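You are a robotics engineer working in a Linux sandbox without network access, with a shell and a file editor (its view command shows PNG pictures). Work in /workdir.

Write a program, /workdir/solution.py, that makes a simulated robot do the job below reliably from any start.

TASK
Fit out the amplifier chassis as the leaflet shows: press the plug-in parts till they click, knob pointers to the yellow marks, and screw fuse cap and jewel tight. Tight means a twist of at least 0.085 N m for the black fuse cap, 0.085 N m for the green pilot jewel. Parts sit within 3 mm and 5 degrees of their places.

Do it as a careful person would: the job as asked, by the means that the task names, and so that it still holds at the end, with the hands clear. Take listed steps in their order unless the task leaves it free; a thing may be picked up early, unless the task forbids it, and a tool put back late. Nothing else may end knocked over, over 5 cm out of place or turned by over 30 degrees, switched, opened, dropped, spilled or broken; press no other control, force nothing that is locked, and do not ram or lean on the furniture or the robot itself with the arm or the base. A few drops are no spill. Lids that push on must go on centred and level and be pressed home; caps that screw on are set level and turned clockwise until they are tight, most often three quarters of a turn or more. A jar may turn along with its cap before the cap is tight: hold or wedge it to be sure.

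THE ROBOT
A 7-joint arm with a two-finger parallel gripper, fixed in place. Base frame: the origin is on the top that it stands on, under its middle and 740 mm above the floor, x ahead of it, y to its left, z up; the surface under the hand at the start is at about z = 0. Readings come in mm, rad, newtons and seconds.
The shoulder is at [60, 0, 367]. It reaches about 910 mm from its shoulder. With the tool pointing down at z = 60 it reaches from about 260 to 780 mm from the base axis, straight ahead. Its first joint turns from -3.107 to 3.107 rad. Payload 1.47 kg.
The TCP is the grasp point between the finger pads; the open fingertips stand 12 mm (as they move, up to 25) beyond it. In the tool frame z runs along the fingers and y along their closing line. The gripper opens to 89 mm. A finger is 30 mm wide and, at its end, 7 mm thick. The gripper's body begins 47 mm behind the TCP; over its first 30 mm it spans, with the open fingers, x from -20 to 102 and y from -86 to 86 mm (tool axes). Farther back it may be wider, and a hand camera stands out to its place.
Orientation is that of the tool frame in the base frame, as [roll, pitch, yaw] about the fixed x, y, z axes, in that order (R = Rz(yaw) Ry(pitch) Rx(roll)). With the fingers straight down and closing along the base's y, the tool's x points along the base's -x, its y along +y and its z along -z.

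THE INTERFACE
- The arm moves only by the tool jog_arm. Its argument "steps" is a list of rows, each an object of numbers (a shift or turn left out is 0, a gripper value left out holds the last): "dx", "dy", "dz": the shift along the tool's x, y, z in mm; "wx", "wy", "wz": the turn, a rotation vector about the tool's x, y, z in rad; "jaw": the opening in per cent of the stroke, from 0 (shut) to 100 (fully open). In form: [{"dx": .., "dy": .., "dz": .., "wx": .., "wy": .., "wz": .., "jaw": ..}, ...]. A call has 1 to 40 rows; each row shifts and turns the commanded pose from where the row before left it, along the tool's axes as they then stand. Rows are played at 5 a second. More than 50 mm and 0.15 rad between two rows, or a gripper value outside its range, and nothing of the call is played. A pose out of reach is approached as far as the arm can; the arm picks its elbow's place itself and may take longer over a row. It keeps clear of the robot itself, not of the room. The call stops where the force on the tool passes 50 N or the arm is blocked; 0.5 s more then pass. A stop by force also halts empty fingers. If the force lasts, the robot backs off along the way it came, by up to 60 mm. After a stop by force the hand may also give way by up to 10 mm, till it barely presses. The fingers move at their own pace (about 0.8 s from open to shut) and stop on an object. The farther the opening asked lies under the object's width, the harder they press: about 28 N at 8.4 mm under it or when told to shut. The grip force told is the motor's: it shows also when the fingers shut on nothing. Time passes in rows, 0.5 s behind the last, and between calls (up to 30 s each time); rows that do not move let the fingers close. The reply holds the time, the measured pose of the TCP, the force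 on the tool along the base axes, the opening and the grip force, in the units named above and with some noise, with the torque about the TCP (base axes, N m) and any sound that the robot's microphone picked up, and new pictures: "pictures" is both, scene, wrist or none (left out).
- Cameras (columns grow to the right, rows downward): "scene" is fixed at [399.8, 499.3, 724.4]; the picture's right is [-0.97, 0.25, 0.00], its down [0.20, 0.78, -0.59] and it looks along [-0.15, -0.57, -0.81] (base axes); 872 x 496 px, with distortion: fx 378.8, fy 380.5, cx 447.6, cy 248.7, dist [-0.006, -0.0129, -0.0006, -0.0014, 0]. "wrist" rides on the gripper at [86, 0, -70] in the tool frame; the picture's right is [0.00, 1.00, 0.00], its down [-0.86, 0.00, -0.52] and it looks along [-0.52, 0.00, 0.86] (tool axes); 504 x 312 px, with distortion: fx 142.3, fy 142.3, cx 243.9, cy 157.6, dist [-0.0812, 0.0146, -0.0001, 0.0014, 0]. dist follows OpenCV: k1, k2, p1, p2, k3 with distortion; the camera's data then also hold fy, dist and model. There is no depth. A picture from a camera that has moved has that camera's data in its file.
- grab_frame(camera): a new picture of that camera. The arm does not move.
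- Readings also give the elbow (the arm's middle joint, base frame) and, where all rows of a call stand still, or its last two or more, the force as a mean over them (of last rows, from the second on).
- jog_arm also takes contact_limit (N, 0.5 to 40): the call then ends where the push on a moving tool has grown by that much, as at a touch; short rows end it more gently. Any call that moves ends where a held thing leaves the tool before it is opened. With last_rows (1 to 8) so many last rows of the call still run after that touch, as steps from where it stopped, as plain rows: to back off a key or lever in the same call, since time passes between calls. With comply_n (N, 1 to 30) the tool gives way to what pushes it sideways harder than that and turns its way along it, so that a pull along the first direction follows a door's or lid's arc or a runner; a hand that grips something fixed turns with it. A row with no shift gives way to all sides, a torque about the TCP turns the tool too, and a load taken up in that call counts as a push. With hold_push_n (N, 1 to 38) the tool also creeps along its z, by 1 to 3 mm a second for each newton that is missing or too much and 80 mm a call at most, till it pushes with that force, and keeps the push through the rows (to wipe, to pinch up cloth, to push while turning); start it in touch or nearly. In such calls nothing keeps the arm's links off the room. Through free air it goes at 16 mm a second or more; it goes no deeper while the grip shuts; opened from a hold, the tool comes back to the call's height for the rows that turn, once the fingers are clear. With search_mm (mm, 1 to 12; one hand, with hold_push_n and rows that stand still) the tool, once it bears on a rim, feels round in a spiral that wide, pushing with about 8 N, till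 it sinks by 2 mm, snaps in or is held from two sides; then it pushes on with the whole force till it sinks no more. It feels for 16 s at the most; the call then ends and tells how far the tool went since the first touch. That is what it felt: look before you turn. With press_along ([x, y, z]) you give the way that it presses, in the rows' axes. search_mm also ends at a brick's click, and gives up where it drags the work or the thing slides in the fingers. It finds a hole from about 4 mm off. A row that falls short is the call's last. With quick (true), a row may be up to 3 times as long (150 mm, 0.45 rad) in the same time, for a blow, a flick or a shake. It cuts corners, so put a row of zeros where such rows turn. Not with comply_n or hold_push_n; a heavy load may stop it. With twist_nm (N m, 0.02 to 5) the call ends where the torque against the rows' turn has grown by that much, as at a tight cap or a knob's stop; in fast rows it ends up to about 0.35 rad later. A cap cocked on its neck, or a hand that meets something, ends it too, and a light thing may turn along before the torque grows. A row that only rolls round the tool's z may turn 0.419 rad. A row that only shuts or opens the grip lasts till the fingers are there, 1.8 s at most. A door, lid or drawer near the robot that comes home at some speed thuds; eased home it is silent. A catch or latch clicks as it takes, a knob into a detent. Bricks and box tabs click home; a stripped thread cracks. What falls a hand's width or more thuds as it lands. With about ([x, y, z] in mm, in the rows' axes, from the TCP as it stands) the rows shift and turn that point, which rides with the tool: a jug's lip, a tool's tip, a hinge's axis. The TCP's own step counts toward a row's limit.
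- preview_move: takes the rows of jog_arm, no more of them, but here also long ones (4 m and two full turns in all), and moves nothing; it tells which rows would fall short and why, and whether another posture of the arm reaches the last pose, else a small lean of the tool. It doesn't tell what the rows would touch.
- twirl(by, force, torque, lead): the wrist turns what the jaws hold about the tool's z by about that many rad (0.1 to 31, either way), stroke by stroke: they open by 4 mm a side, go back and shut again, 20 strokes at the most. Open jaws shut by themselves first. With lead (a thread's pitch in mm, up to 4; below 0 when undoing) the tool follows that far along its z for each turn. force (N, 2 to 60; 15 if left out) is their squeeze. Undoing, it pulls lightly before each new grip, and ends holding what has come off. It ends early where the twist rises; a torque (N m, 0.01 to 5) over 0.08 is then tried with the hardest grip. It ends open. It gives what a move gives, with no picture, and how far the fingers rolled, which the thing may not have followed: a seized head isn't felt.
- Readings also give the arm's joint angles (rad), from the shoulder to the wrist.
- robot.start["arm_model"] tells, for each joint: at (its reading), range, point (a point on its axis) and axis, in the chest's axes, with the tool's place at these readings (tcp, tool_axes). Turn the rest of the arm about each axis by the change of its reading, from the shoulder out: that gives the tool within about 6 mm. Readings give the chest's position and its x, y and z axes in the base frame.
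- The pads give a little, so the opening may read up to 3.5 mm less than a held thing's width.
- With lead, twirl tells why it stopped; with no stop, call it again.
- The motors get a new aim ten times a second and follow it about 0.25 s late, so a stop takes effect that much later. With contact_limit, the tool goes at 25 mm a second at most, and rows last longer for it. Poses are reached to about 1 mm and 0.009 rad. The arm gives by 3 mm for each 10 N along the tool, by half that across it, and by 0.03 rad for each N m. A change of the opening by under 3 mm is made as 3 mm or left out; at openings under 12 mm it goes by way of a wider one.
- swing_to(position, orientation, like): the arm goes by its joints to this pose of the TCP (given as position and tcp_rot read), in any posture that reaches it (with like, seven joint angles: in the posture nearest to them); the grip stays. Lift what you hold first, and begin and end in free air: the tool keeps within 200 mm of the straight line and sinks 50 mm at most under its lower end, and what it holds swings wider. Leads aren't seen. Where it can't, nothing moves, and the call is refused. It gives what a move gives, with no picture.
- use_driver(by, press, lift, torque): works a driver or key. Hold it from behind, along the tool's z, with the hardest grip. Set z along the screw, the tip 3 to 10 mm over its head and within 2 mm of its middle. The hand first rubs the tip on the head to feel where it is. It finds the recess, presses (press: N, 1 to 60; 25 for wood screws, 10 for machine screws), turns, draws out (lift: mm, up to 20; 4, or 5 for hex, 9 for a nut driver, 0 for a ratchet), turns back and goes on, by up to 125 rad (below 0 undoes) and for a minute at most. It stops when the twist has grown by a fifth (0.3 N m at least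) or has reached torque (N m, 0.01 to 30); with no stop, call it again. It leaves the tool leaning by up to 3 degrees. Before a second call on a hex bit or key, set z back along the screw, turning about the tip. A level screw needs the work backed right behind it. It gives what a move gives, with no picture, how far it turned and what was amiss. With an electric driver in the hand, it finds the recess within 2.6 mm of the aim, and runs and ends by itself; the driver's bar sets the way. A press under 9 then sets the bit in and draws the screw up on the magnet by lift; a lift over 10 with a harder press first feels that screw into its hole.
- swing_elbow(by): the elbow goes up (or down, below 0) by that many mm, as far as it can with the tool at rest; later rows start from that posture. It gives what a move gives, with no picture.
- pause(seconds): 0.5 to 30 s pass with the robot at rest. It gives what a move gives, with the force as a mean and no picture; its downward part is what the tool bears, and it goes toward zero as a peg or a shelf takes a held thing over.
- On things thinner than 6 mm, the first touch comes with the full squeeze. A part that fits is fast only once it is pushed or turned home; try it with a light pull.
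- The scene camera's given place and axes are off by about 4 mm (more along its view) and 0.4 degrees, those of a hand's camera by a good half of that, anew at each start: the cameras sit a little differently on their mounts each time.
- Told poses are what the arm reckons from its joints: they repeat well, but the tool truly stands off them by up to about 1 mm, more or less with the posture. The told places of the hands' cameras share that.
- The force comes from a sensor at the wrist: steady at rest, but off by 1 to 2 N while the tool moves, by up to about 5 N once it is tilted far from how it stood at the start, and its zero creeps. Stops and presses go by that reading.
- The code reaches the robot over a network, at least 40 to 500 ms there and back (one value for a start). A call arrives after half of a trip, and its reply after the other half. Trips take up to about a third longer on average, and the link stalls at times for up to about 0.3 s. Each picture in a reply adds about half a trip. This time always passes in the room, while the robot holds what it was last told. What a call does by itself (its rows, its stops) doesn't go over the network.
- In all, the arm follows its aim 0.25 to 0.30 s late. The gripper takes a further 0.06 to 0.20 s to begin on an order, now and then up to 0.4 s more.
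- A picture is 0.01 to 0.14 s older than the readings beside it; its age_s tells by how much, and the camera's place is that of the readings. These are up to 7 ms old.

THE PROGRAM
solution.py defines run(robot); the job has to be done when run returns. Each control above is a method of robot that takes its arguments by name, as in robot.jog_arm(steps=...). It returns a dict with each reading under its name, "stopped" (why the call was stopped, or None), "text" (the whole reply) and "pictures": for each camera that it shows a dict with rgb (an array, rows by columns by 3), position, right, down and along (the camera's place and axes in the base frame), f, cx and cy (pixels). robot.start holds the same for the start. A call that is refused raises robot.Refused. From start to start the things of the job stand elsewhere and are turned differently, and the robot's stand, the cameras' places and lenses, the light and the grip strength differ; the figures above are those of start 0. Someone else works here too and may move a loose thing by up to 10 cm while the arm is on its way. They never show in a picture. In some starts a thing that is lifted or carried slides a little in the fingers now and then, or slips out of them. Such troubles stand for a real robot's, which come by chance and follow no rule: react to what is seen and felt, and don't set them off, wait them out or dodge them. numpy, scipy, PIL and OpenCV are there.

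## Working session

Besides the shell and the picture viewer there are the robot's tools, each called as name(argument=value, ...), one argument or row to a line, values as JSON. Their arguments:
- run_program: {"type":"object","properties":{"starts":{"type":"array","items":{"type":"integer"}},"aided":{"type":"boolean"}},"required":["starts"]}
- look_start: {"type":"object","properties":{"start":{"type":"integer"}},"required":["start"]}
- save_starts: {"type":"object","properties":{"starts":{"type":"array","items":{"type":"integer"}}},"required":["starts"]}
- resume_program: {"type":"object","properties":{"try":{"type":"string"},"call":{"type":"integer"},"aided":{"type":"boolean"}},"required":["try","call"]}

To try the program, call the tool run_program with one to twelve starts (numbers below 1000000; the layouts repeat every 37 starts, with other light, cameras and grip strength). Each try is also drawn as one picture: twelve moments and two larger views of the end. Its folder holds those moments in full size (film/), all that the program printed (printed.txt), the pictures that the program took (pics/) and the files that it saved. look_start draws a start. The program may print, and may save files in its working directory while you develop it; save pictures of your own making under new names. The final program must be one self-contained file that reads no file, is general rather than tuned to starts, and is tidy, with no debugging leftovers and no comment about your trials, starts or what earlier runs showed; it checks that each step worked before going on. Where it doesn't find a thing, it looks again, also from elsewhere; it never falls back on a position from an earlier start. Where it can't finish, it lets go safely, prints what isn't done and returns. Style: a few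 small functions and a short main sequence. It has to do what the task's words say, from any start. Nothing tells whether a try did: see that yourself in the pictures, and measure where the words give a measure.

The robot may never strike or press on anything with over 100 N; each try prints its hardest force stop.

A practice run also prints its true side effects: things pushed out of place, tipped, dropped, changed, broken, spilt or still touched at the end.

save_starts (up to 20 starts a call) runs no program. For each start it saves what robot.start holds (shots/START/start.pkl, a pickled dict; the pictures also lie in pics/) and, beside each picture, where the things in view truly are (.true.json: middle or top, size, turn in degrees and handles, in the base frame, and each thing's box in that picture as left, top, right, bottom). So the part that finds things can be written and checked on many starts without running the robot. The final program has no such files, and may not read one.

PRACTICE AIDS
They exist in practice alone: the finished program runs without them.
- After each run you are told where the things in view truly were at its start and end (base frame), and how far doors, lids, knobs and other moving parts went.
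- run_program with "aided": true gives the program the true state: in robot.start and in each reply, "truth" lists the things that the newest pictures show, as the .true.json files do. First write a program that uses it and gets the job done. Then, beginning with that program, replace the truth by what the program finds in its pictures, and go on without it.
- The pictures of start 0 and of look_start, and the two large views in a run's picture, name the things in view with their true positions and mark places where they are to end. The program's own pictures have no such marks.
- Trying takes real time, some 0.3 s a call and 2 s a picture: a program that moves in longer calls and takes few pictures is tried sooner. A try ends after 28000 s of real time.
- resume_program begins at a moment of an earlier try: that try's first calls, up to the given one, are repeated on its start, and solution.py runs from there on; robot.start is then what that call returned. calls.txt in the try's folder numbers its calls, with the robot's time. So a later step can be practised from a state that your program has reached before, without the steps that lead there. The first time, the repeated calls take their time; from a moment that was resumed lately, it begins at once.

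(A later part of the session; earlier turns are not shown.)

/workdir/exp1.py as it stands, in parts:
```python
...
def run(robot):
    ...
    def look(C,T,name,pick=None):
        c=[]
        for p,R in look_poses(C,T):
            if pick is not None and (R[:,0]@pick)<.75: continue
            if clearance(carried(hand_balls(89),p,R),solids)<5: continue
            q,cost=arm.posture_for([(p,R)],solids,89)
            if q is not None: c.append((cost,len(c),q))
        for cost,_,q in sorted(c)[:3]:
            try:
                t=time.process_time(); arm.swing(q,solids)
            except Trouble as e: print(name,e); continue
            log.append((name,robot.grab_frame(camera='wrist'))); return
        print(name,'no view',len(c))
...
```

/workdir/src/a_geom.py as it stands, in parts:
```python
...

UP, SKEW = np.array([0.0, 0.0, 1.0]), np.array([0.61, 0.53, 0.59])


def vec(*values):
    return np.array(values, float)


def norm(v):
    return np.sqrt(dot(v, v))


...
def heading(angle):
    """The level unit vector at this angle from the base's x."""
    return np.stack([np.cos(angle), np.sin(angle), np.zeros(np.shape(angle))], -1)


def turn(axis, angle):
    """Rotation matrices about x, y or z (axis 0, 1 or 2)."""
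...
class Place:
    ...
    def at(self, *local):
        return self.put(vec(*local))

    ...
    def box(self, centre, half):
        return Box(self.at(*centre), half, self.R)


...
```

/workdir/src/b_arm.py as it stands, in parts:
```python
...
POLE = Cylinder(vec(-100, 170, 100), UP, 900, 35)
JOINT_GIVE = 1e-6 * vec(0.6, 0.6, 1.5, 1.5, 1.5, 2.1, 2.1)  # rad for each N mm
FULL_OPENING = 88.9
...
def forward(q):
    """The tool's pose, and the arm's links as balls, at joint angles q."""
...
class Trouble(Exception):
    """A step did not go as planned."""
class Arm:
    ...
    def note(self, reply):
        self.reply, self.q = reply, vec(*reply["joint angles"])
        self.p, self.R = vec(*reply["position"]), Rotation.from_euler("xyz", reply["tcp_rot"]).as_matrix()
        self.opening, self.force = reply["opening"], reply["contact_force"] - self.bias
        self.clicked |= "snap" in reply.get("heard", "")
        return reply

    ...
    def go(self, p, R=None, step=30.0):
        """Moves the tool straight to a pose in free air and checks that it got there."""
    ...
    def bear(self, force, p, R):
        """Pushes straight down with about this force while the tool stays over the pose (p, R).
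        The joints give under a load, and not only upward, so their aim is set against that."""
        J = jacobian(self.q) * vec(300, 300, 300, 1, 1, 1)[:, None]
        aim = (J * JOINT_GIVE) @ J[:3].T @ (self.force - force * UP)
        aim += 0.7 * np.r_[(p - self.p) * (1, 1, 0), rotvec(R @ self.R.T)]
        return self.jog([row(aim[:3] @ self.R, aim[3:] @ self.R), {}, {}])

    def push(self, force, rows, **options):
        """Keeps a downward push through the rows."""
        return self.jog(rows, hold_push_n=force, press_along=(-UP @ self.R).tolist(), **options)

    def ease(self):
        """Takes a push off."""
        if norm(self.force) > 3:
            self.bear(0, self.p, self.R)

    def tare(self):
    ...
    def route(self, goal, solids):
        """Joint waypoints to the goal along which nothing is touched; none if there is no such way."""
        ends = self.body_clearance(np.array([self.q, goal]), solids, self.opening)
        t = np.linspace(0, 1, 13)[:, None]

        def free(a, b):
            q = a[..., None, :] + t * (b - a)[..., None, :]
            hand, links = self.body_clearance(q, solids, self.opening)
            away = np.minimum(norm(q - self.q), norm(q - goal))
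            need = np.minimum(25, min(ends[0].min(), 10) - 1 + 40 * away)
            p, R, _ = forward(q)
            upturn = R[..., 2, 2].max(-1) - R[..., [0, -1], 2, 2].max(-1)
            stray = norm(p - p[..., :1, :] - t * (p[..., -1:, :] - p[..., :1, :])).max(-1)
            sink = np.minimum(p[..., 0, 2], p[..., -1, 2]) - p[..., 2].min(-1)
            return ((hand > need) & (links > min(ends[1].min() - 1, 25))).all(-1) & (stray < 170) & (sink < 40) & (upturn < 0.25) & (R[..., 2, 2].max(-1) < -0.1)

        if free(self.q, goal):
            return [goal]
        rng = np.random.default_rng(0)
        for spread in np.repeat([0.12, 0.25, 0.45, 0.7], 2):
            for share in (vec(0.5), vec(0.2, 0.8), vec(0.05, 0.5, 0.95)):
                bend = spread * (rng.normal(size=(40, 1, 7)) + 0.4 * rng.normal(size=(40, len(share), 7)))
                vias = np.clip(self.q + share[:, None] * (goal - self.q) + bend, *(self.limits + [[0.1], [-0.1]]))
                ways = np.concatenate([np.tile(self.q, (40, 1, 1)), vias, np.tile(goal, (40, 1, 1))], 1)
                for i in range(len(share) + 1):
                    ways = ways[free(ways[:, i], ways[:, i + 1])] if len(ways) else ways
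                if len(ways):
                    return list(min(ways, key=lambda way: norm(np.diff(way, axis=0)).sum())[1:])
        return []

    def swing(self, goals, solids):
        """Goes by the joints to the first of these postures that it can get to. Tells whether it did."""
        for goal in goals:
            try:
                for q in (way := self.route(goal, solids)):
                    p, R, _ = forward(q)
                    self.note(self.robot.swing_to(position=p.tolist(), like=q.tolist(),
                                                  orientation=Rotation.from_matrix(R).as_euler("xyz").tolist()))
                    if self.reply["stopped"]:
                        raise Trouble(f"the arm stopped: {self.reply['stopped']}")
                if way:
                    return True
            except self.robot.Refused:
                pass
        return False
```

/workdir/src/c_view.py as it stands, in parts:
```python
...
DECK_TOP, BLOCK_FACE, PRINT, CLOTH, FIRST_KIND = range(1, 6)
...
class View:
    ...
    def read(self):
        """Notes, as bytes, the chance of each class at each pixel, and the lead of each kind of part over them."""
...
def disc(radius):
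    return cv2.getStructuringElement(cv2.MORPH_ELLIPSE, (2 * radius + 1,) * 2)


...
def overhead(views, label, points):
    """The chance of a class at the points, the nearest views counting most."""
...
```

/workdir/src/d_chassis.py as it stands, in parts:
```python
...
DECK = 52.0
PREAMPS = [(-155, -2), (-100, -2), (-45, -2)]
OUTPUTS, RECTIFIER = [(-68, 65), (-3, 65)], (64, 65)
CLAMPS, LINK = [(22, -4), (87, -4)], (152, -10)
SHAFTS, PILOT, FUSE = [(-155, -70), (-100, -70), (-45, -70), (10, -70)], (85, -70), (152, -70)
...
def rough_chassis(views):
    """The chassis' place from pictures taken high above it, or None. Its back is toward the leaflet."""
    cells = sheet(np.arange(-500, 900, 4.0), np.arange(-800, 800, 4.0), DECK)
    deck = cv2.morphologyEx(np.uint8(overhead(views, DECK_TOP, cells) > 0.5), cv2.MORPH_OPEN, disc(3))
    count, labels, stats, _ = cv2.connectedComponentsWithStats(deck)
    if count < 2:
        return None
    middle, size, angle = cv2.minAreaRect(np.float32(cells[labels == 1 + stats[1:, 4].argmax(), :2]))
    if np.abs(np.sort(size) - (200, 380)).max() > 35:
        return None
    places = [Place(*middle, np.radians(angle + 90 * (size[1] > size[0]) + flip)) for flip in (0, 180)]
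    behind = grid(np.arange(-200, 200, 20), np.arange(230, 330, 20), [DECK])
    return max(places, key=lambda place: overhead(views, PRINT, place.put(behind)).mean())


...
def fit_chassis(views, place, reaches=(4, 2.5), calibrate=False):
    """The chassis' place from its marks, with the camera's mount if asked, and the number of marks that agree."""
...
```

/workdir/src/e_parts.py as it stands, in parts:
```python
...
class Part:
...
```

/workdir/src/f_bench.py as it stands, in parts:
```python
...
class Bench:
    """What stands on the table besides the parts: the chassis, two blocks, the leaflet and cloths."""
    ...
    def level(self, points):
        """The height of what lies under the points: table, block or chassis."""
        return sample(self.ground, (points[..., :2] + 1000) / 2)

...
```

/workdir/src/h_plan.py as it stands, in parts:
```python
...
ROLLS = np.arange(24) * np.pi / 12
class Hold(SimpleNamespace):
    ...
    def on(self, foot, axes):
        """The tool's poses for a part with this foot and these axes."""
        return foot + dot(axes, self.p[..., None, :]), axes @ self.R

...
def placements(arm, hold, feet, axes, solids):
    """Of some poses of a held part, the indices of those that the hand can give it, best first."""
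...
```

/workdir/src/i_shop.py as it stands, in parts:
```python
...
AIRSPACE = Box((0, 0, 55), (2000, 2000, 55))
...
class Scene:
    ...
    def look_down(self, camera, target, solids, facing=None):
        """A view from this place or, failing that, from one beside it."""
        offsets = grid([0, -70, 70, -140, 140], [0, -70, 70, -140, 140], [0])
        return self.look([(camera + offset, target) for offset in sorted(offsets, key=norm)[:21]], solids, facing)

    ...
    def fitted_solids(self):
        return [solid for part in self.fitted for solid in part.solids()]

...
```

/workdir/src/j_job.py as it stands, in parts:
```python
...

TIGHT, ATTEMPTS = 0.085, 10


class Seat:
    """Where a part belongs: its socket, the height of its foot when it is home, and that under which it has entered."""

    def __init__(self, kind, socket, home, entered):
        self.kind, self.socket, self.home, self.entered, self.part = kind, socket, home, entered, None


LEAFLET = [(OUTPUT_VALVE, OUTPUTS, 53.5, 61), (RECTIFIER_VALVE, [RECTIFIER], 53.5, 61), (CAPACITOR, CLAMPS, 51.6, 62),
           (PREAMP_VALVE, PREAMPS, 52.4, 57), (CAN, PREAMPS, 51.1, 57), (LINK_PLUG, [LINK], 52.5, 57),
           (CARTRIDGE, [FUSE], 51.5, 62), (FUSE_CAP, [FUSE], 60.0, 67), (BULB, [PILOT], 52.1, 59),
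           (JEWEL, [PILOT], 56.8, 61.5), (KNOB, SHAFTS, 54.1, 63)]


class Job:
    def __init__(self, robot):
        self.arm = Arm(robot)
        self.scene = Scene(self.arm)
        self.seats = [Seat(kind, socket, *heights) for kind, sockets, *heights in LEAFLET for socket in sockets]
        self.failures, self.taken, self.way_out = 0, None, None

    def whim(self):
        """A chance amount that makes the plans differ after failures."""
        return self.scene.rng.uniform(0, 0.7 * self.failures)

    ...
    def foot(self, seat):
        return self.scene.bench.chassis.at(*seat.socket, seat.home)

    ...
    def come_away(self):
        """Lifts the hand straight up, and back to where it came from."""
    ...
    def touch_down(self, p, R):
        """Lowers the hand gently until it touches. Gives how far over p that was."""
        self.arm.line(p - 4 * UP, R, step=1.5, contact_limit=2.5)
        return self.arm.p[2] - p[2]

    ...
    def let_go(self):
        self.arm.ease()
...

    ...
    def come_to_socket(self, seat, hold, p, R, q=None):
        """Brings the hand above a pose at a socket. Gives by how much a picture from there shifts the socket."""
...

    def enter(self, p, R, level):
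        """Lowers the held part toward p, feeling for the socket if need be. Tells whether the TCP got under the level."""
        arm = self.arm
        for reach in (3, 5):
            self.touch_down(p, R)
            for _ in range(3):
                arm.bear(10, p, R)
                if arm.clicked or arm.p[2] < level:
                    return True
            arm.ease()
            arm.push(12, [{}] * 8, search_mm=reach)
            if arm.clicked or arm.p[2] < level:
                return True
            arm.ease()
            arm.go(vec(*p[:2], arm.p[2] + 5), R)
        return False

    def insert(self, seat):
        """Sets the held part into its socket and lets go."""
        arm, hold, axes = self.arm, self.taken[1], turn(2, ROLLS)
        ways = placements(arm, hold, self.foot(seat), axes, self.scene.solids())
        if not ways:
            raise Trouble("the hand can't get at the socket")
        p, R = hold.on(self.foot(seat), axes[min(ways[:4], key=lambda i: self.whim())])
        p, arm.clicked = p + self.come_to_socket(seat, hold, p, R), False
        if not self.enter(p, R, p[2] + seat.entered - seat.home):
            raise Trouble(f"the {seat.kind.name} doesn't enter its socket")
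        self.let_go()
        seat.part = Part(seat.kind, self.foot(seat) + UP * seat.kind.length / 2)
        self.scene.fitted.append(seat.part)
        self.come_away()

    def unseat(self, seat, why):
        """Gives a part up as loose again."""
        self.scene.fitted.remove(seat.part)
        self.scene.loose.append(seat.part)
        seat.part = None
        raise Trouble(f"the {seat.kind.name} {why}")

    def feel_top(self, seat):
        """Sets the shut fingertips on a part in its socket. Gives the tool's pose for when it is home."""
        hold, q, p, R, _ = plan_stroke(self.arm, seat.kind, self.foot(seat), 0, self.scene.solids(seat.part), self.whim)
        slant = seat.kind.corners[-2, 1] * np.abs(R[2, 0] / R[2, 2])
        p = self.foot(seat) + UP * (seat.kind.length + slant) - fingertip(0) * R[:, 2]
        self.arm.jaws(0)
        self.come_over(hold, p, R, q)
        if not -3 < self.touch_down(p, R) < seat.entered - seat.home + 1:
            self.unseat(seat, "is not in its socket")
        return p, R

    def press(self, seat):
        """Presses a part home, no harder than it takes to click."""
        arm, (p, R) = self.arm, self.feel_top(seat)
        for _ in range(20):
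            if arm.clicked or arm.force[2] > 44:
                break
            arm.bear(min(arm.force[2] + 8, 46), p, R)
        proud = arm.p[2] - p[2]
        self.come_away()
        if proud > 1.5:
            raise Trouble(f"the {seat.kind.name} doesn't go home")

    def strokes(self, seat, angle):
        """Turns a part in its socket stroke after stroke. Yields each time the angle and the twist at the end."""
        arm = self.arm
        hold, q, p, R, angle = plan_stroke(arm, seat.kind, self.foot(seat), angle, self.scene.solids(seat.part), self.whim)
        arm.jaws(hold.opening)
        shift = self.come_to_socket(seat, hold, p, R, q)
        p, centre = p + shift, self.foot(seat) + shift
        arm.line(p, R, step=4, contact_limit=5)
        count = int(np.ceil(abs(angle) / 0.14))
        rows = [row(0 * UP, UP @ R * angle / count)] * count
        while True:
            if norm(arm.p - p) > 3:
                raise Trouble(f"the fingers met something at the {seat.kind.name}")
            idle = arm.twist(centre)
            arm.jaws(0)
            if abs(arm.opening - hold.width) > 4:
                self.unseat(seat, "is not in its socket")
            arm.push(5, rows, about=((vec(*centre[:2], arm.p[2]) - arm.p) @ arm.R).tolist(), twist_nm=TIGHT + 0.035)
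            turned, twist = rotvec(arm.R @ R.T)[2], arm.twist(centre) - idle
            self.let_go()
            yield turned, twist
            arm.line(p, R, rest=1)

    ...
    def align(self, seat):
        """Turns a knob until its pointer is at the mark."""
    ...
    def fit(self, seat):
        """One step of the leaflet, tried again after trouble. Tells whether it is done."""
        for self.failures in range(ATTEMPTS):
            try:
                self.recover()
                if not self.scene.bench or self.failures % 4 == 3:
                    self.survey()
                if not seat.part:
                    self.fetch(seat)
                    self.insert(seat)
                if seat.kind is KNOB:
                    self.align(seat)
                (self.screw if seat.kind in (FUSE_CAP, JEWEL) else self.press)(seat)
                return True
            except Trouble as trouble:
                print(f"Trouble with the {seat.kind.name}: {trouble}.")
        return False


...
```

```bash
cd /workdir; cat src/i_shop.py; cat spy.py; cat tr.sh mk.sh; head -c 600 src/z_weights.py; df -h /workdir | tail -1; du -sh runs data shots
```

```text
# ---------------------------------------------------------------- knowing where things are

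AIRSPACE = Box((0, 0, 55), (2000, 2000, 55))
DOUBTFUL, SURE = 0.08, 0.22


def patch_round(centre, radius):
    points = grid(*[np.arange(-radius, radius + 1, 5)] * 2, [0])
    return centre * (1, 1, 0) + points[norm(points) <= radius]


class Scene:
    """What is known of the table, and the looking that keeps it true."""

    def __init__(self, arm):
        self.arm, self.mount, self.rng = arm, np.zeros(6), np.random.default_rng(0)
        self.first = View(arm.robot.start["pictures"]["wrist"])
        self.camera_p, self.camera_R = (self.first.told_p - arm.p) @ arm.R, arm.R.T @ self.first.told_R
        self.mask(self.first)
        self.bench, self.loose, self.fitted = None, [], []

    def solids(self, *but):
        parts = [part for part in self.loose + self.fitted if part not in but]
        return self.bench.solids + self.bench.sockets + STAND + [solid for part in parts for solid in part.solids()]

    def mask(self, view):
        arm = self.arm
        view.hide(carried(np.r_[hand_balls(arm.opening), arm.load], arm.p, arm.R))
        view.clear[int(view.project(arm.p + arm.R @ vec(31, 0, -48))[1]):] = 0
        for solid in STAND:
            view.clear[view.outline(solid.hull(), 2)] = 0
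        return view

    def snap(self):
        return self.mask(View(self.arm.robot.grab_frame(camera="wrist")["pictures"]["wrist"], self.mount))

    def look(self, sights, solids, facing=None):
        """A view from the first of the sights (camera's place, target) that the arm can get to, or None.
        facing is about the way in which the top of the picture has to point."""
        arm = self.arm
        for camera, target in sights:
            R = frame(target - camera, heading(ROLLS[::2])) @ turn(1, np.radians(16))
            p = camera - R @ self.camera_p
            free = (clearance(carried(hand_balls(arm.opening), p, R), solids) > 8) & (R[:, 2, 2] < -0.2)
            free &= facing is None or R[:, :, 0] @ facing > 0.75
            ways = [arm.posture_for([pose], solids, arm.opening) for pose in zip(p[free], R[free])]
            for q, cost in sorted(ways, key=lambda way: way[1])[:2]:
                if q is not None and arm.swing([q], solids):
                    return self.snap()
        return None

    def look_down(self, camera, target, solids, facing=None):
        """A view from this place or, failing that, from one beside it."""
        offsets = grid([0, -70, 70, -140, 140], [0, -70, 70, -140, 140], [0])
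        return self.look([(camera + offset, target) for offset in sorted(offsets, key=norm)[:21]], solids, facing)

    def find_chassis(self):
        """The chassis' place and the views that gave it. They also tell how the camera sits on its mount."""
        high = [self.first]
        for x, y in (330, 80), (330, -200), (250, 330), (450, 50):
            high += filter(None, [self.look_down(vec(x, y, 430), vec(x + 5, y, 0), [AIRSPACE])])
            if chassis := rough_chassis(high):
                solids = [AIRSPACE, chassis.box((0, 330, 140), (260, 160, 140)), chassis.box((0, 0, 0), (190, 100, 130))]
                views = high[1:] + [self.look_down(chassis.at(x, 0, 235 + 25 * bool(self.fitted)), chassis.at(0.9 * x, 0, DECK),
                                                   solids + self.fitted_solids(), chassis.R @ heading(np.radians(facing)))
                                    for x, facing in ((-110, 90), (-70, -90), (40, 0), (90, 90))]
                views = list(filter(None, views))
                chassis, marks = fit_chassis(views, chassis, (9, 4, 2.5), calibrate=not self.fitted)
                if marks > 15:
                    self.mount = views[0].mount
                    return chassis, views, solids
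        raise Trouble("the chassis is not to be found")

    def fitted_solids(self):
        return [solid for part in self.fitted for solid in part.solids()]

    def survey(self, kinds):
        """Looks over the whole table for the bench and for loose parts of these kinds."""
        self.arm.jaws(FULL_OPENING)
        chassis, views, solids = self.find_chassis()
        for side, (x, y) in itertools.product((1, -1), ((130, 140), (300, 160), (460, 140), (460, -90), (340, 10), (230, -110))):
            x, y = vec(x, y) + self.rng.uniform(-35, 35, 2) * bool(self.bench)
            target = chassis.at(side * (51 + 0.85 * x), 3 + 0.85 * y, 0)
            views += filter(None, [self.look_down(chassis.at(side * x, y, 240), target, solids + self.fitted_solids())])
        if self.bench:
            for part in self.fitted:
                part.middle = chassis.put(self.bench.chassis.take(part.middle))
        self.bench, self.first = Bench(views, chassis), views[0]
        search, area = Search(views, self.bench, self.fitted), chassis.put(grid(np.arange(-620, 620, 5), np.arange(-280, 300, 5), [0]))
        self.loose = [part for kind in KINDS if kind in kinds
                      for part in search.find(kind, kinds.count(kind), area) if part.sureness > 0]

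    def close_views(self, part):
        """Two views of a part from opposite sides: from its ends if it lies."""
        lying, solids, views = abs(part.axis[2]) < 0.8, self.solids(part), []
        outward = part.axis if lying else part.middle - SHOULDER
        azimuth = np.arctan2(outward[1], outward[0]) + (0 if lying else np.pi / 2) + self.rng.uniform(-0.2, 0.2)
        swerve, rise, distance = grid(np.radians([0, 25, -25, 50, -50, 80, -80]), np.radians([48, 62, 78]), [165, 215]).T
        order = np.argsort(np.abs(swerve) + rise + distance / 120)
        for side in (0, np.pi):
            sights = np.cos(rise)[:, None] * heading(azimuth + side + swerve) + np.outer(np.sin(rise), UP)
            rays = part.middle + sights[:, None] * np.arange(15, 160, 8.0)[:, None]
            seen = clearance(np.dstack([rays, 0 * rays[..., 0]]), solids) > 4
            cameras = part.middle + sights * distance[:, None]
            views += filter(None, [self.look([(cameras[i], part.middle) for i in sorted(order, key=lambda i: not seen[i])],
                                             solids + [AIRSPACE])])
        return views

    def examine(self, guess):
        """Looks closely at a loose part and its neighbours. Gives the part as it is now, which may be elsewhere."""
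        self.arm.jaws(FULL_OPENING)
        for _ in range(3):
            views = self.close_views(guess)
            if not views:
                raise Trouble(f"the camera can't get at the {guess.kind.name}")
            self.loose.remove(guess)
            search = Search(views, self.bench, self.fitted + self.loose)
            found = search.find(guess.kind, 1, patch_round(guess.middle, 25))
            if not found or found[0].sureness < SURE:
                search = Search(views, self.bench, self.fitted + self.loose)
                found = search.find(guess.kind, 1, patch_round(guess.middle, 140))
            if not found or found[0].sureness < DOUBTFUL:
                raise Trouble(f"the {guess.kind.name} is not where it was seen")
            part = found[0]
            steady = norm(part.middle - guess.middle) < 20 and abs(part.axis @ guess.axis) > 0.7
            self.loose.append(guess := part)
            if steady:
                self.refresh_neighbours(part, views)
                return part
        raise Trouble(f"the {guess.kind.name} can't be made out")

    def refresh_neighbours(self, part, views):
        for i, other in enumerate(self.loose):
            if other is not part and clearance(other.balls(), part.solids(), 99) < 40:
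                search = Search(views, self.bench, [known for known in self.fitted + self.loose if known is not other])
                found = search.find(other.kind, 1, patch_round(other.middle, 15))
                if found and found[0].sureness > SURE:
                    self.loose[i] = found[0]

    def still_there(self, part):
        """Whether a new picture agrees with a part's place, as far as it shows it."""
        now = Search([self.snap()], self.bench).rate(Part(part.kind, part.middle, part.axis))
        return now.sureness > -0.25

    def pointer(self, knob):
        """The angle by which a knob on its shaft has to be turned to point to the back of the chassis."""
        top = knob.at(KNOB.length)
        view = self.look([(top + distance * unit(UP + lean * heading(azimuth)), top) for distance in (65, 90, 120, 170)
                          for lean, azimuth in [(0, 0)] + [(0.4, azimuth) for azimuth in ROLLS[::6]]], self.solids())
        if view is None:
            raise Trouble("the camera can't get over the knob")
        red = view.rgb[..., 0].astype(np.float32)

        def darkness(lines):
            along, across = heading(lines[..., 0]), heading(lines[..., 0] + np.pi / 2)
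            middle = top + 5.5 * along + lines[..., 1:] * across
            points = middle[..., None, :] + np.linspace(-3, 3, 13)[:, None] * along[..., None, :]
            left, line, right = (view.pick(red, points + offset * across[..., None, :]) for offset in (-1.5, 0, 1.5))
            return (1 - line / np.maximum(np.minimum(left, right), 1)).clip(-0.2).mean(-1)

        lines = grid(np.radians(np.arange(0, 360, 3)), np.arange(-1.5, 1.6, 0.25))
        best, contrast = climb(darkness, lines[[darkness(lines).argmax()]], vec(0.04, 0.2))
        if contrast[0] < 0.12:
            raise Trouble("the knob's pointer doesn't show")
        return wrap(self.bench.chassis.pose[2] + np.pi / 2 - best[0, 0])

import pickle as _pickle, time as _time, sys as _sys
np.set_printoptions(precision=1,suppress=True,linewidth=170)
_LOG=[]; _OUT=open('trace.txt','w',buffering=1)
def _say(*a): print(f'[{len(_LOG)-1} {_time.process_time():.0f}]',*a,file=_OUT)
def _slim(r):
    r=dict(r)
    if r.get('pictures'): r['pictures']={k:dict(v,rgb=cv2.imencode('.png',v['rgb'])[1]) for k,v in r['pictures'].items() if k=='wrist'}
    return r
class _Spy:
    def __init__(s,robot): s._r=robot; s.start=robot.start; s.Refused=robot.Refused; _LOG.append(('start',{},_slim(robot.start)))
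    def __getattr__(s,name):
        def call(**a):
            try: r=getattr(s._r,name)(**a)
            except s.Refused as e: _LOG.append((name,a,{'refused':str(e)})); _say('   REFUSED',name,str(e)[:150]); raise
            _LOG.append((name,a,_slim(r)))
            if name=='grab_frame' and _JOB: _LOG[-1][2].update(mount=_JOB[0].scene.mount,load=_JOB[0].arm.load,why=_sys._getframe(2).f_code.co_name)
            if r.get('stopped') or r.get('heard') or 'hold_push_n' in a:
                _say('   ',name,{k:v for k,v in a.items() if k in('contact_limit','hold_push_n','search_mm','twist_nm')},np.array(r['position']),'F',np.array(r['contact_force']),'Tz',r['ft_torque'][2],'op',r['opening'],r.get('heard',''),(r.get('stopped') or '').replace('; the commanded pose is now the measured one','').replace('stopped in ','').replace('the force on the tool changed by as much as was asked; the commanded pose now lies on the row\'s line, as far along as the tool got','touch')[:120],r.get('the tool went since the first touch',''))
            return r
        return call
_JOB=[]
def _d(x):
    if isinstance(x,Part): return f'<{x.kind.name} {x.middle} {np.round(x.axis,2).tolist()} s{x.sureness:.2f} v{getattr(x,"vote",0):.1f}>'
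    if isinstance(x,Seat): return f'[{x.kind.name} {x.socket}]'
    if isinstance(x,Hold): return f'(lean {np.degrees(np.arctan2(x.R[2,0],-x.R[2,2])):.0f} w{x.width:.1f} o{x.opening:.0f} s{getattr(x,"shift","end")} h{getattr(x,"height",0):.0f} r{x.risk:.1f})'
    if isinstance(x,np.ndarray) and x.shape==(3,3): return f'tilt{np.degrees(np.arccos(-x[2,2])):.0f}'
    if isinstance(x,float): return f'{x:.3f}'
    return str(x)
def _trace(cls,*names):
    for name in names:
        def wrapper(self,*a,_f=getattr(cls,name),_n=name,**k):
            if _n in('take','put','fit','insert','press','screw','align','make_room'): _say(_n,*map(_d,a))
            try: r=_f(self,*a,**k)
            except Trouble as e:
                if not hasattr(e,'said'): e.said=1; _say('!!',_n,e)
                raise
            if _n=='survey': _say('survey',self.bench.chassis.pose.round(3).tolist(),np.round(self.bench.scores,2).tolist(),*('\n      '+_d(p) for p in self.loose))
            elif _n in('examine','pointer','come_to_socket','touch_down'): _say('  ',_n,'->',_d(r))
            if _n in('survey','examine'): _LOG[-1][2].setdefault('belief',[]).append(([(p.kind.name,p.middle,p.axis,p.sureness) for p in self.loose],[(p.kind.name,p.middle,p.axis) for p in self.fitted],self.bench.chassis.pose))
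            return r
        setattr(cls,name,wrapper)
_trace(Job,'take','put','fit','insert','press','screw','align','make_room','come_to_socket','touch_down','feel_top','fetch','recover')
_trace(Scene,'survey','examine','pointer')
_bear=Arm.bear
def _b(self,force,p,R):
    r=_bear(self,force,p,R); _OUT.write(f'      bear {force:.0f}: {self.p-p} {self.force}\n'); return r
Arm.bear=_b
_init=Job.__init__
def _new(self,robot): _init(self,robot); _JOB.append(self)
Job.__init__=_new
_run=run
def run(robot):
    try: _run(_Spy(robot))
    finally: _say('end'); _pickle.dump(_LOG,open('spy.pkl','wb'))
#!/bin/bash
# compact trace: tr.sh FILE
grep -v '^      <' $1 | sed -e 's/ *jog_arm {.contact_limit.: [0-9.]*}.*touch *$//' -e 's/\[0.0, 0.0, 1.0\]/up/' | python3 -c "
import sys,re
out=''
for l in sys.stdin:
    l=l.rstrip()
    if re.fullmatch(r'\[\d+ \d+\]',l): continue
    m=re.match(r'\s+bear (\d+): \[(.*)\] \[(.*)\]',l)
    if m:
        a=[float(x) for x in m[2].split()]; f=[float(x) for x in m[3].split()]
        if m[1]!='0': out+=f' {a[2]:.1f}/{f[2]:.0f}'+(f'(d{(a[0]**2+a[1]**2)**.5:.1f})' if (a[0]**2+a[1]**2)>1 else '')
    elif 'snap' in l and '{}' in l: out+=' SNAP'
    elif 'touch_down ->' in l: out+=' T'+l.split()[-1][:-2]
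    elif 'come_to_socket ->' in l: out+=' sh'+re.sub(r'\s+',' ',l.split('->')[1])
    else: out+='\n'+re.sub(r'\s+',' ',l)[:${2:-200}]
print(out)"
#!/bin/bash
cd /workdir; cat src/[a-z]_*.py "$@" > solution.py; python3 -m py_compile solution.py


# ---------------------------------------------------------------- the networks

# What a pixel shows: the room, the deck, a block, the leaflet, a cloth, or one of KINDS.
CLASS_NET = dict(channels=32, layers="bdbbdbbdbbubbubub", outputs=16, weights="""
{Wp48S^xk9=GL@E0stWa761SMbT8$j;6d*-PyhgLzRv?;SmJ&$%Ama;HGk<@xE8c*1o?m$%4V{(jE#Z@VaEwC8KliN-nDvT?~HJ<W9W5n9Ds8FUpI*9<iGlt
b&>BWqQ_N)+ry<$+s7v!3ytMd;CA~=o;-rHu8nhfGf(&num*^UkBe&^(cc1KIL^#~6x9d5C{DxRFN=DzD|bjXJX}KNsWFy|6h?jdP^eW*@)Dr?MrN?)=-#kj
MbEXJVte=SH-uO#xEE6TNY^oq`^@JGwmKzOD?RJWF(VwaBxBX1bDJ2eQSeY>5eU7)B8(I#8oy4V*O~R{PB8YmS@QikzD;OSoq2Fm{4&/dev/vda        252G  5.1G   77G   7% /
1.5G	runs
2.1G	data
96M	shots
```

```bash
cd /workdir; export OMP_NUM_THREADS=1 OPENBLAS_NUM_THREADS=1; cat pack.py; ls data | grep -v '^[0-9]'; cat t7.py; sed -n 1,200p prep.py
```

```text
import pickle,sys,numpy as np,lzma,base64,net
def pack(f,name,doc,cal=0):
    P,plan=pickle.load(open(f,'rb')); C=len(P['sb']); h,hb=P['h'][:16],P['hb'][:16].copy()
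    if cal: w=net.WT[:16].copy(); w[11]=1; w[13]=2; hb-=cal*np.log(w)
    parts=[P['s'].T,P['sb']]
    for i,op in enumerate(plan):
        if op=='b': parts+=[P[f'w{i}'].T,P[f'b{i}'],P[f'k{i}']]
    raw=np.concatenate([np.clip(np.round(p*48),-127,127).astype(np.int8).ravel() for p in parts+[h.T,hb-(hb.max()+hb.min())/2*bool(cal)]]).tobytes()
    t=base64.b85encode(lzma.compress(raw,filters=[dict(id=lzma.FILTER_LZMA2,lc=0,lp=0,pb=0)])).decode()
    return f'\n# {doc}\n{name} = dict(channels={C}, layers="{plan}", outputs={len(hb)}, weights="""\n'+'\n'.join(t[i:i+120] for i in range(0,len(t),120))+'\n""")\n'
open('src/z_weights.py','w').write('\n\n# ---------------------------------------------------------------- the networks\n'+pack(sys.argv[1],'CLASS_NET','What a pixel shows: the room, the deck, a block, the leaflet, a cloth, or one of KINDS.',float(sys.argv[3]) if len(sys.argv)>3 else 1)+pack(sys.argv[2],'END_NET','For each of KINDS, whether a close view of one of its ends shows its top (over 0) or its foot.'))
a24.net
a32.net
b32.net
b32_0.net
e0.net
e1.net
eall.net
ends.pk
t.net
t1.net
t2.net
from dev import *
from scipy.optimize import nnls
L=pickle.load(open('runs/028_start6/spy.pkl','rb'))
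def pose(r): return vec(*r['position']),Rotation.from_euler('xyz',r['tcp_rot']).as_matrix()
def wr(r): return np.r_[r.get('mean force',r['contact_force']),vec(*r['ft_torque'])*1000]
A=[];B=[]
for i,(n,a,r) in enumerate(L):
    if a.get('contact_limit')==2.5 and r['opening']<1:
        p0,R0=pose(r); w0=wr(r); j=i+1; u=np.zeros(6); Rp=R0; out=[]
        while j<len(L) and len(L[j][1].get('steps',[]))==3 and L[j][1]['steps'][1]=={}:
            s=L[j][2]; p,R=pose(s); w=wr(s)-w0; st=vec(*L[j][1]['steps'][0].values()); u+=np.r_[Rp@st[:3],Rp@st[3:]]; Rp=R
            J=jacobian(vec(*s['joint angles']))*vec(300,300,300,1,1,1)[:,None]
            M=np.c_[J*(J.T@w)/1000,np.r_[0,0,w[2],0,0,0],np.r_[w[:2],0,0,0,0]]; d=np.r_[p-p0,rotvec(R@R0.T)]; k=vec(1,1,1,150,150,150)
            A.append(M*k[:,None]); B.append((d-u)*k); j+=1
            if i in(85,292,568): print(j,'u',u*k,'d',d*k,'w',w[:3])
A=np.concatenate(A);B=np.concatenate(B); print(len(A)/6)
c,_=nnls(A,B); np.set_printoptions(precision=5); print(c,np.std(B),np.std(A@c-B))
G=np.array([[1,1,0,0,0,0,0,0,0],[0,0,1,1,1,0,0,0,0],[0,0,0,0,0,1,1,0,0]],float).T
g,_=nnls(A@G,B); print(g,(A@G@g-B).reshape(-1,6).std(0))
print([i for i,(n,a,r) in enumerate(L) if a.get('contact_limit')==2.5 and r['opening']<1])
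print(L[112][2]['joint angles'],L[113][1])
from dev import *
View.read=lambda self:None
for d in sorted(glob.glob('runs/02[345]_start*'))[int(sys.argv[1])::2]:
    s=int(d.split('start')[1])
    if os.path.exists(f'data/{s}.pkl'): continue
    log=pickle.load(open(d+'/log.pkl','rb'))
    V=[wview(r['pictures']['wrist'],r['tool'][2] if 'tool' in r else 88.9,mount=log[-1][1]['mount']) for n,r in log]
    T=truth_of(log); c=[t for t in T if 'chassis' in t['name']][0]
    ch,n=fit_chassis(V[2:],Place(*c['centre'][:2],np.radians(c['yaw'])),(4,2.5),True)
    for v in V: v.remount(V[2].mount)
    sc=log[0][1]['pictures']['scene']
    pickle.dump(dict(views=[v.__dict__ for v in V],ch=ch.pose,T=T,scene=sc),open(f'data/{s}.pkl','wb'))
```

```bash
cd /workdir; export OMP_NUM_THREADS=1 OPENBLAS_NUM_THREADS=1; python3 pack.py data/b32.net data/eall.net; mkdir -p old/src5; cp src/* old/src5/
python3 - <<'E'
import re
def sub(f,a,b):
    s=open(f).read(); assert s.count(a)==1,(f,a,s.count(a)); open(f,'w').write(s.replace(a,b))
f='src/b_arm.py'
sub(f,"JOINT_GIVE = 1e-6 * vec(0.6, 0.6, 1.5, 1.5, 1.5, 2.1, 2.1)  # rad for each N mm","JOINT_GIVE, TOOL_GIVE = 1e-6 * vec(0.7, 1.2, 1.5, 1.1, 1.0, 0.9, 1.2), 0.26  # rad for each N mm, mm for each N")
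sub(f,"""        aim = (J * JOINT_GIVE) @ J[:3].T @ (self.force - force * UP)
""","""        aim = ((J * JOINT_GIVE) @ J[:3].T + TOOL_GIVE * np.eye(6, 3)) @ (self.force - force * UP)
""")
sub(f,"""        if norm(self.force) > 3:
            self.bear(0, self.p, self.R)
""","""        for _ in range(3):
            if norm(self.force) > 3:
                self.bear(0, self.p, self.R)
""")
sub(f,"""    def swing(self, goals, solids):
        \"\"\"Goes by the joints to the first of these postures that it can get to. Tells whether it did.\"\"\"
        for goal in goals:
            try:
                for q in (way := self.route(goal, solids)):
                    p, R, _ = forward(q)
                    self.note(self.robot.swing_to(position=p.tolist(), like=q.tolist(),
                                                  orientation=Rotation.from_matrix(R).as_euler("xyz").tolist()))
                    if self.reply["stopped"]:
                        raise Trouble(f"the arm stopped: {self.reply['stopped']}")
                if way:
                    return True
            except self.robot.Refused:
                pass
        return False
""","""    def leg(self, q, splits=3):
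        \"\"\"Goes straight by the joints to a posture, in pieces if it is refused as a whole. Tells whether it did.\"\"\"
        p, R, _ = forward(q)
        try:
            self.note(self.robot.swing_to(position=p.tolist(), like=q.tolist(),
                                          orientation=Rotation.from_matrix(R).as_euler("xyz").tolist()))
        except self.robot.Refused:
            return splits > 0 and self.leg((self.q + q) / 2, splits - 1) and self.leg(q, splits - 1)
        if self.reply["stopped"]:
            raise Trouble(f"the arm {self.reply['stopped']}")
        return True

    def swing(self, goal, solids):
        \"\"\"Goes to a posture, round the solids. Tells whether it did.\"\"\"
        for _ in range(3):
            if not (way := self.route(goal, solids)):
                break
            if all(map(self.leg, way)):
                return True
        return False
""")
sub(f,"""        rng = np.random.default_rng(0)
        for spread in np.repeat""","""        for spread in np.repeat""")
sub(f,"bend = spread * (rng.normal(size=(40, 1, 7)) + 0.4 * rng.normal(size=(40, len(share), 7)))","bend = spread * (CHANCE.normal(size=(40, 1, 7)) + 0.4 * CHANCE.normal(size=(40, len(share), 7)))")
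sub('src/a_geom.py',"UP, SKEW = np.array([0.0, 0.0, 1.0]), np.array([0.61, 0.53, 0.59])\n","UP, SKEW = np.array([0.0, 0.0, 1.0]), np.array([0.61, 0.53, 0.59])\nCHANCE = np.random.default_rng(0)\n")
f='src/i_shop.py'
sub(f,"self.arm, self.mount, self.rng = arm, np.zeros(6), np.random.default_rng(0)","self.arm, self.mount = arm, np.zeros(6)")
s=open(f).read().replace('self.rng.','CHANCE.').replace('arm.swing([q],','arm.swing(q,'); open(f,'w').write(s)
sub(f,s[s.index('    def find_chassis(self):'):s.index('    def fitted_solids')],'''    def chassis_guesses(self):
        """Yields rough places of the chassis, the known one first, each with the views that gave it."""
        if self.bench:
            yield self.bench.chassis, []
        high = [self.first]
        for x, y in (330, 80), (330, -200), (250, 330), (450, 50):
            high += filter(None, [self.look_down(vec(x, y, 430), vec(x + 5, y, 0), [AIRSPACE])])
            if chassis := rough_chassis(high):
                yield chassis, high[1:]

    def find_chassis(self):
        """The chassis' place, the views that gave it and what to keep clear of.
        The views also tell how the camera sits on its mount."""
        for chassis, views in self.chassis_guesses():
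            solids = [AIRSPACE, chassis.box((0, 330, 140), (260, 160, 140)),
                      chassis.box((0, 0, 0), (190, 100, 155 if self.fitted else 130))]
            views += filter(None, [self.look_down(chassis.at(x, 0, 260 if self.fitted else 235), chassis.at(0.9 * x, 0, DECK),
                                                  solids, chassis.R @ heading(np.radians(facing)))
                                   for x, facing in ((-110, 90), (-70, -90), (40, 0), (90, 90))])
            chassis, marks = fit_chassis(views, chassis, (9, 4, 2.5), calibrate=not self.bench)
            if marks > (8 if self.bench else 15):
                self.mount = views[0].mount
                return chassis, views, solids
        raise Trouble("the chassis is not to be found")

''')
s=open(f).read()
sub(f,s[s.index('    def fitted_solids'):s.index('    def survey')],'')
sub(f,"target, solids + self.fitted_solids())])","target, solids)])")
sub(f,"self.bench, self.first = Bench(views, chassis), views[0]","self.bench = Bench(views, chassis)")
sub('src/d_chassis.py',"""    deck = cv2.morphologyEx(np.uint8(overhead(views, DECK_TOP, cells) > 0.5), cv2.MORPH_OPEN, disc(3))
""","""    deck = cv2.morphologyEx(np.uint8(overhead(views, DECK_TOP, cells) > 0.5), cv2.MORPH_OPEN, disc(2))
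    deck = cv2.morphologyEx(cv2.morphologyEx(deck, cv2.MORPH_CLOSE, disc(3)), cv2.MORPH_OPEN, disc(4))
""")
f='src/j_job.py'
s=open(f).read().replace('self.scene.rng.','CHANCE.').replace('arm.swing([q],','arm.swing(q,'); open(f,'w').write(s)
sub(f,s[s.index('class Seat:'):s.index('class Job:')],'''class Seat:
    """Where a part belongs: its socket, the height of its foot when it is home and that under which it has entered,
    and the push that it is given in the fingers."""

    def __init__(self, kind, socket, home, entered, push):
        self.kind, self.socket, self.home, self.entered, self.push = kind, socket, home, entered, push
        self.part, self.clicked = None, False


LEAFLET = [(OUTPUT_VALVE, OUTPUTS, 53.5, 60.5, 26), (RECTIFIER_VALVE, [RECTIFIER], 53.5, 60.5, 26),
           (CAPACITOR, CLAMPS, 51.6, 61, 12), (PREAMP_VALVE, PREAMPS, 52.4, 58.7, 26), (CAN, PREAMPS, 51.1, 55.5, 8),
           (LINK_PLUG, [LINK], 52.5, 58.5, 26), (CARTRIDGE, [FUSE], 51.5, 62, 0), (FUSE_CAP, [FUSE], 60.0, 67, 0),
           (BULB, [PILOT], 52.1, 59, 8), (JEWEL, [PILOT], 56.8, 61.5, 0), (KNOB, SHAFTS, 54.1, 63, 0)]


''')
s=open(f).read()
sub(f,s[s.index('    def enter(self'):s.index('    def unseat')],'''    def enter(self, p, R, level):
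        """Lowers the held part toward p, feeling for the socket if need be. Tells whether the TCP got under the level."""
        arm = self.arm
        for reach in (3, 5):
            self.touch_down(p, R)
            if arm.p[2] > level:
                arm.push(11, [{}] * 8, search_mm=reach)
            if arm.clicked or arm.p[2] < level:
                return True
            arm.ease()
            arm.go(vec(*p[:2], arm.p[2] + 5), R)
        return False

    def bear_down(self, most, p, R):
        """Pushes harder and harder over a pose, until there is a click."""
        arm = self.arm
        for _ in range(12):
            if arm.clicked or arm.force[2] > most - 2:
                break
            arm.bear(min(arm.force[2] + 7, most), p, R)

    def insert(self, seat):
        """Sets the held part into its socket and lets go."""
        arm, hold, axes = self.arm, self.taken[1], turn(2, ROLLS)
        ways = placements(arm, hold, self.foot(seat), axes, self.scene.solids())
        if not ways:
            raise Trouble("the hand can't get at the socket")
        p, R = hold.on(self.foot(seat), axes[min(ways[:4], key=lambda i: self.whim())])
        p, arm.clicked = p + self.come_to_socket(seat, hold, p, R), False
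        if not self.enter(p, R, p[2] + seat.entered - seat.home):
            raise Trouble(f"the {seat.kind.name} doesn't enter its socket")
        self.bear_down(seat.push, arm.p, R)
        self.let_go()
        seat.part, seat.clicked = Part(seat.kind, self.foot(seat) + UP * seat.kind.length / 2), arm.clicked
        self.scene.fitted.append(seat.part)
        self.come_away()

''')
s=open(f).read()
sub(f,s[s.index('    def press(self'):s.index('    def strokes')],'''    def press(self, seat):
        """Presses a part home, no harder than it takes to click."""
        arm, (p, R) = self.arm, self.feel_top(seat)
        arm.clicked = False
        self.bear_down(15 if seat.kind in SILENT else 46, p, R)
        proud, seat.clicked = arm.p[2] - p[2], arm.clicked
        self.come_away()
        if proud > 1.5 and not seat.clicked:
            raise Trouble(f"the {seat.kind.name} doesn't go home")

''')
sub(f,"seat.entered - seat.home + 1:","seat.entered - seat.home + 2:")
sub(f,"TIGHT, ATTEMPTS = 0.085, 10\n","TIGHT, ATTEMPTS = 0.085, 10\nSILENT = CAPACITOR, CARTRIDGE\n")
sub(f,"""                if seat.kind is KNOB:
                    self.align(seat)
                (self.screw if seat.kind in (FUSE_CAP, JEWEL) else self.press)(seat)
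""","""                if seat.kind is KNOB:
                    self.align(seat)
                if not seat.clicked:
                    (self.screw if seat.kind in (FUSE_CAP, JEWEL) else self.press)(seat)
""")
E
./mk.sh spy.py
```

```text
(no output)
```

run_program(
  starts=[6],
  aided=true,
)

```text
start 6: the program ran to its end; ended at 4453 s after 2697 calls; force stops 1, the hardest at 50 N; side effects: none; picture: runs/029_start6/film.png
truly, at the start (base frame, mm): amplifier chassis middle [312.0, 175.0, 51.0], turned -87.0 degrees; blue filter capacitor middle [308.0, -56.0, 49.0], turned -33.0 degrees; blue filter capacitor middle [240.0, -281.0, 31.0], turned 150.0 degrees; white cartridge fuse middle [197.0, -73.0, 21.0], turned -90.0 degrees; black-based output valve middle [382.0, -73.0, 53.0], turned -90.0 degrees; black-based output valve middle [382.0, -130.0, 53.0], turned -90.0 degrees; brown-based rectifier valve middle [320.0, -272.0, 18.0], turned -113.0 degrees; preamp valve middle [449.0, 465.0, 11.0], turned 29.0 degrees; screening can middle [476.0, 641.0, 14.0], turned 26.0 degrees; preamp valve middle [318.0, 490.0, 41.0], turned -90.0 degrees; screening can middle [382.0, 490.0, 50.0], turned -90.0 degrees; preamp valve middle [318.0, 433.0, 41.0], turned -90.0 degrees; screening can middle [382.0, 433.0, 50.0], turned -90.0 degrees; cream pointer knob middle [257.0, 547.0, 28.0], turned -55.0 degrees; cream pointer knob middle [215.0, 489.0, 28.0], turned -47.0 degrees; cream pointer knob middle [125.0, 554.0, 10.0], turned -72.0 degrees
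truly, at the end (base frame, mm): amplifier chassis middle [312.0, 175.0, 51.0], turned -87.0 degrees; blue filter capacitor middle [308.0, 153.0, 83.0], turned -14.0 degrees; blue filter capacitor middle [311.0, 87.0, 83.0], turned -147.0 degrees; black-based output valve middle [375.0, 181.0, 100.0], turned -56.0 degrees; black-based output valve middle [372.0, 246.0, 100.0], turned -10.0 degrees; brown-based rectifier valve middle [379.0, 114.0, 103.0], turned 149.0 degrees; screening can middle [307.0, 220.0, 84.0], turned 169.0 degrees; screening can middle [304.0, 275.0, 84.0], turned -163.0 degrees; screening can middle [301.0, 330.0, 84.0], turned -163.0 degrees; cream pointer knob middle [257.0, 547.0, 28.0], turned -55.0 degrees; cream pointer knob middle [215.0, 489.0, 28.0], turned -47.0 degrees; cream pointer knob middle [125.0, 554.0, 10.0], turned -72.0 degrees; cream pointer knob middle [126.0, 464.0, 10.0], turned 153.0 degrees; black fuse cap middle [247.0, 20.0, 75.0], turned 123.0 degrees; pilot bulb middle [197.0, -130.0, 18.0], turned -90.0 degrees; small valve block middle [290.0, 490.0, 9.0], turned -90.0 degrees
Trouble with the screening can: the screening can is not where it was seen.
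Trouble with the screening can: the screening can is not where it was seen.
Trouble with the screening can: the screening can is not where it was seen.
Trouble with the screening can: the screening can is not where it was seen.
Trouble with the fuse cap: the fuse cap doesn't take the thread.
Trouble with the fuse cap: the fuse cap is not where it was seen.
Trouble with the fuse cap: no fuse cap is to be seen.
Trouble with the fuse cap: no fuse cap is to be seen.
Trouble with the fuse cap: no fuse cap is to be seen.
Trouble with the fuse cap: no fuse cap is to be seen.
Trouble with the fuse cap: no fuse cap is to be seen.
Trouble with the fuse cap: no fuse cap is to be seen.
Trouble with the fuse cap: no fuse cap is to be seen.
Trouble with the fuse cap: no fuse cap is to be seen.
Not done: fuse cap, pilot bulb, jewel, knob, knob, knob, knob
```

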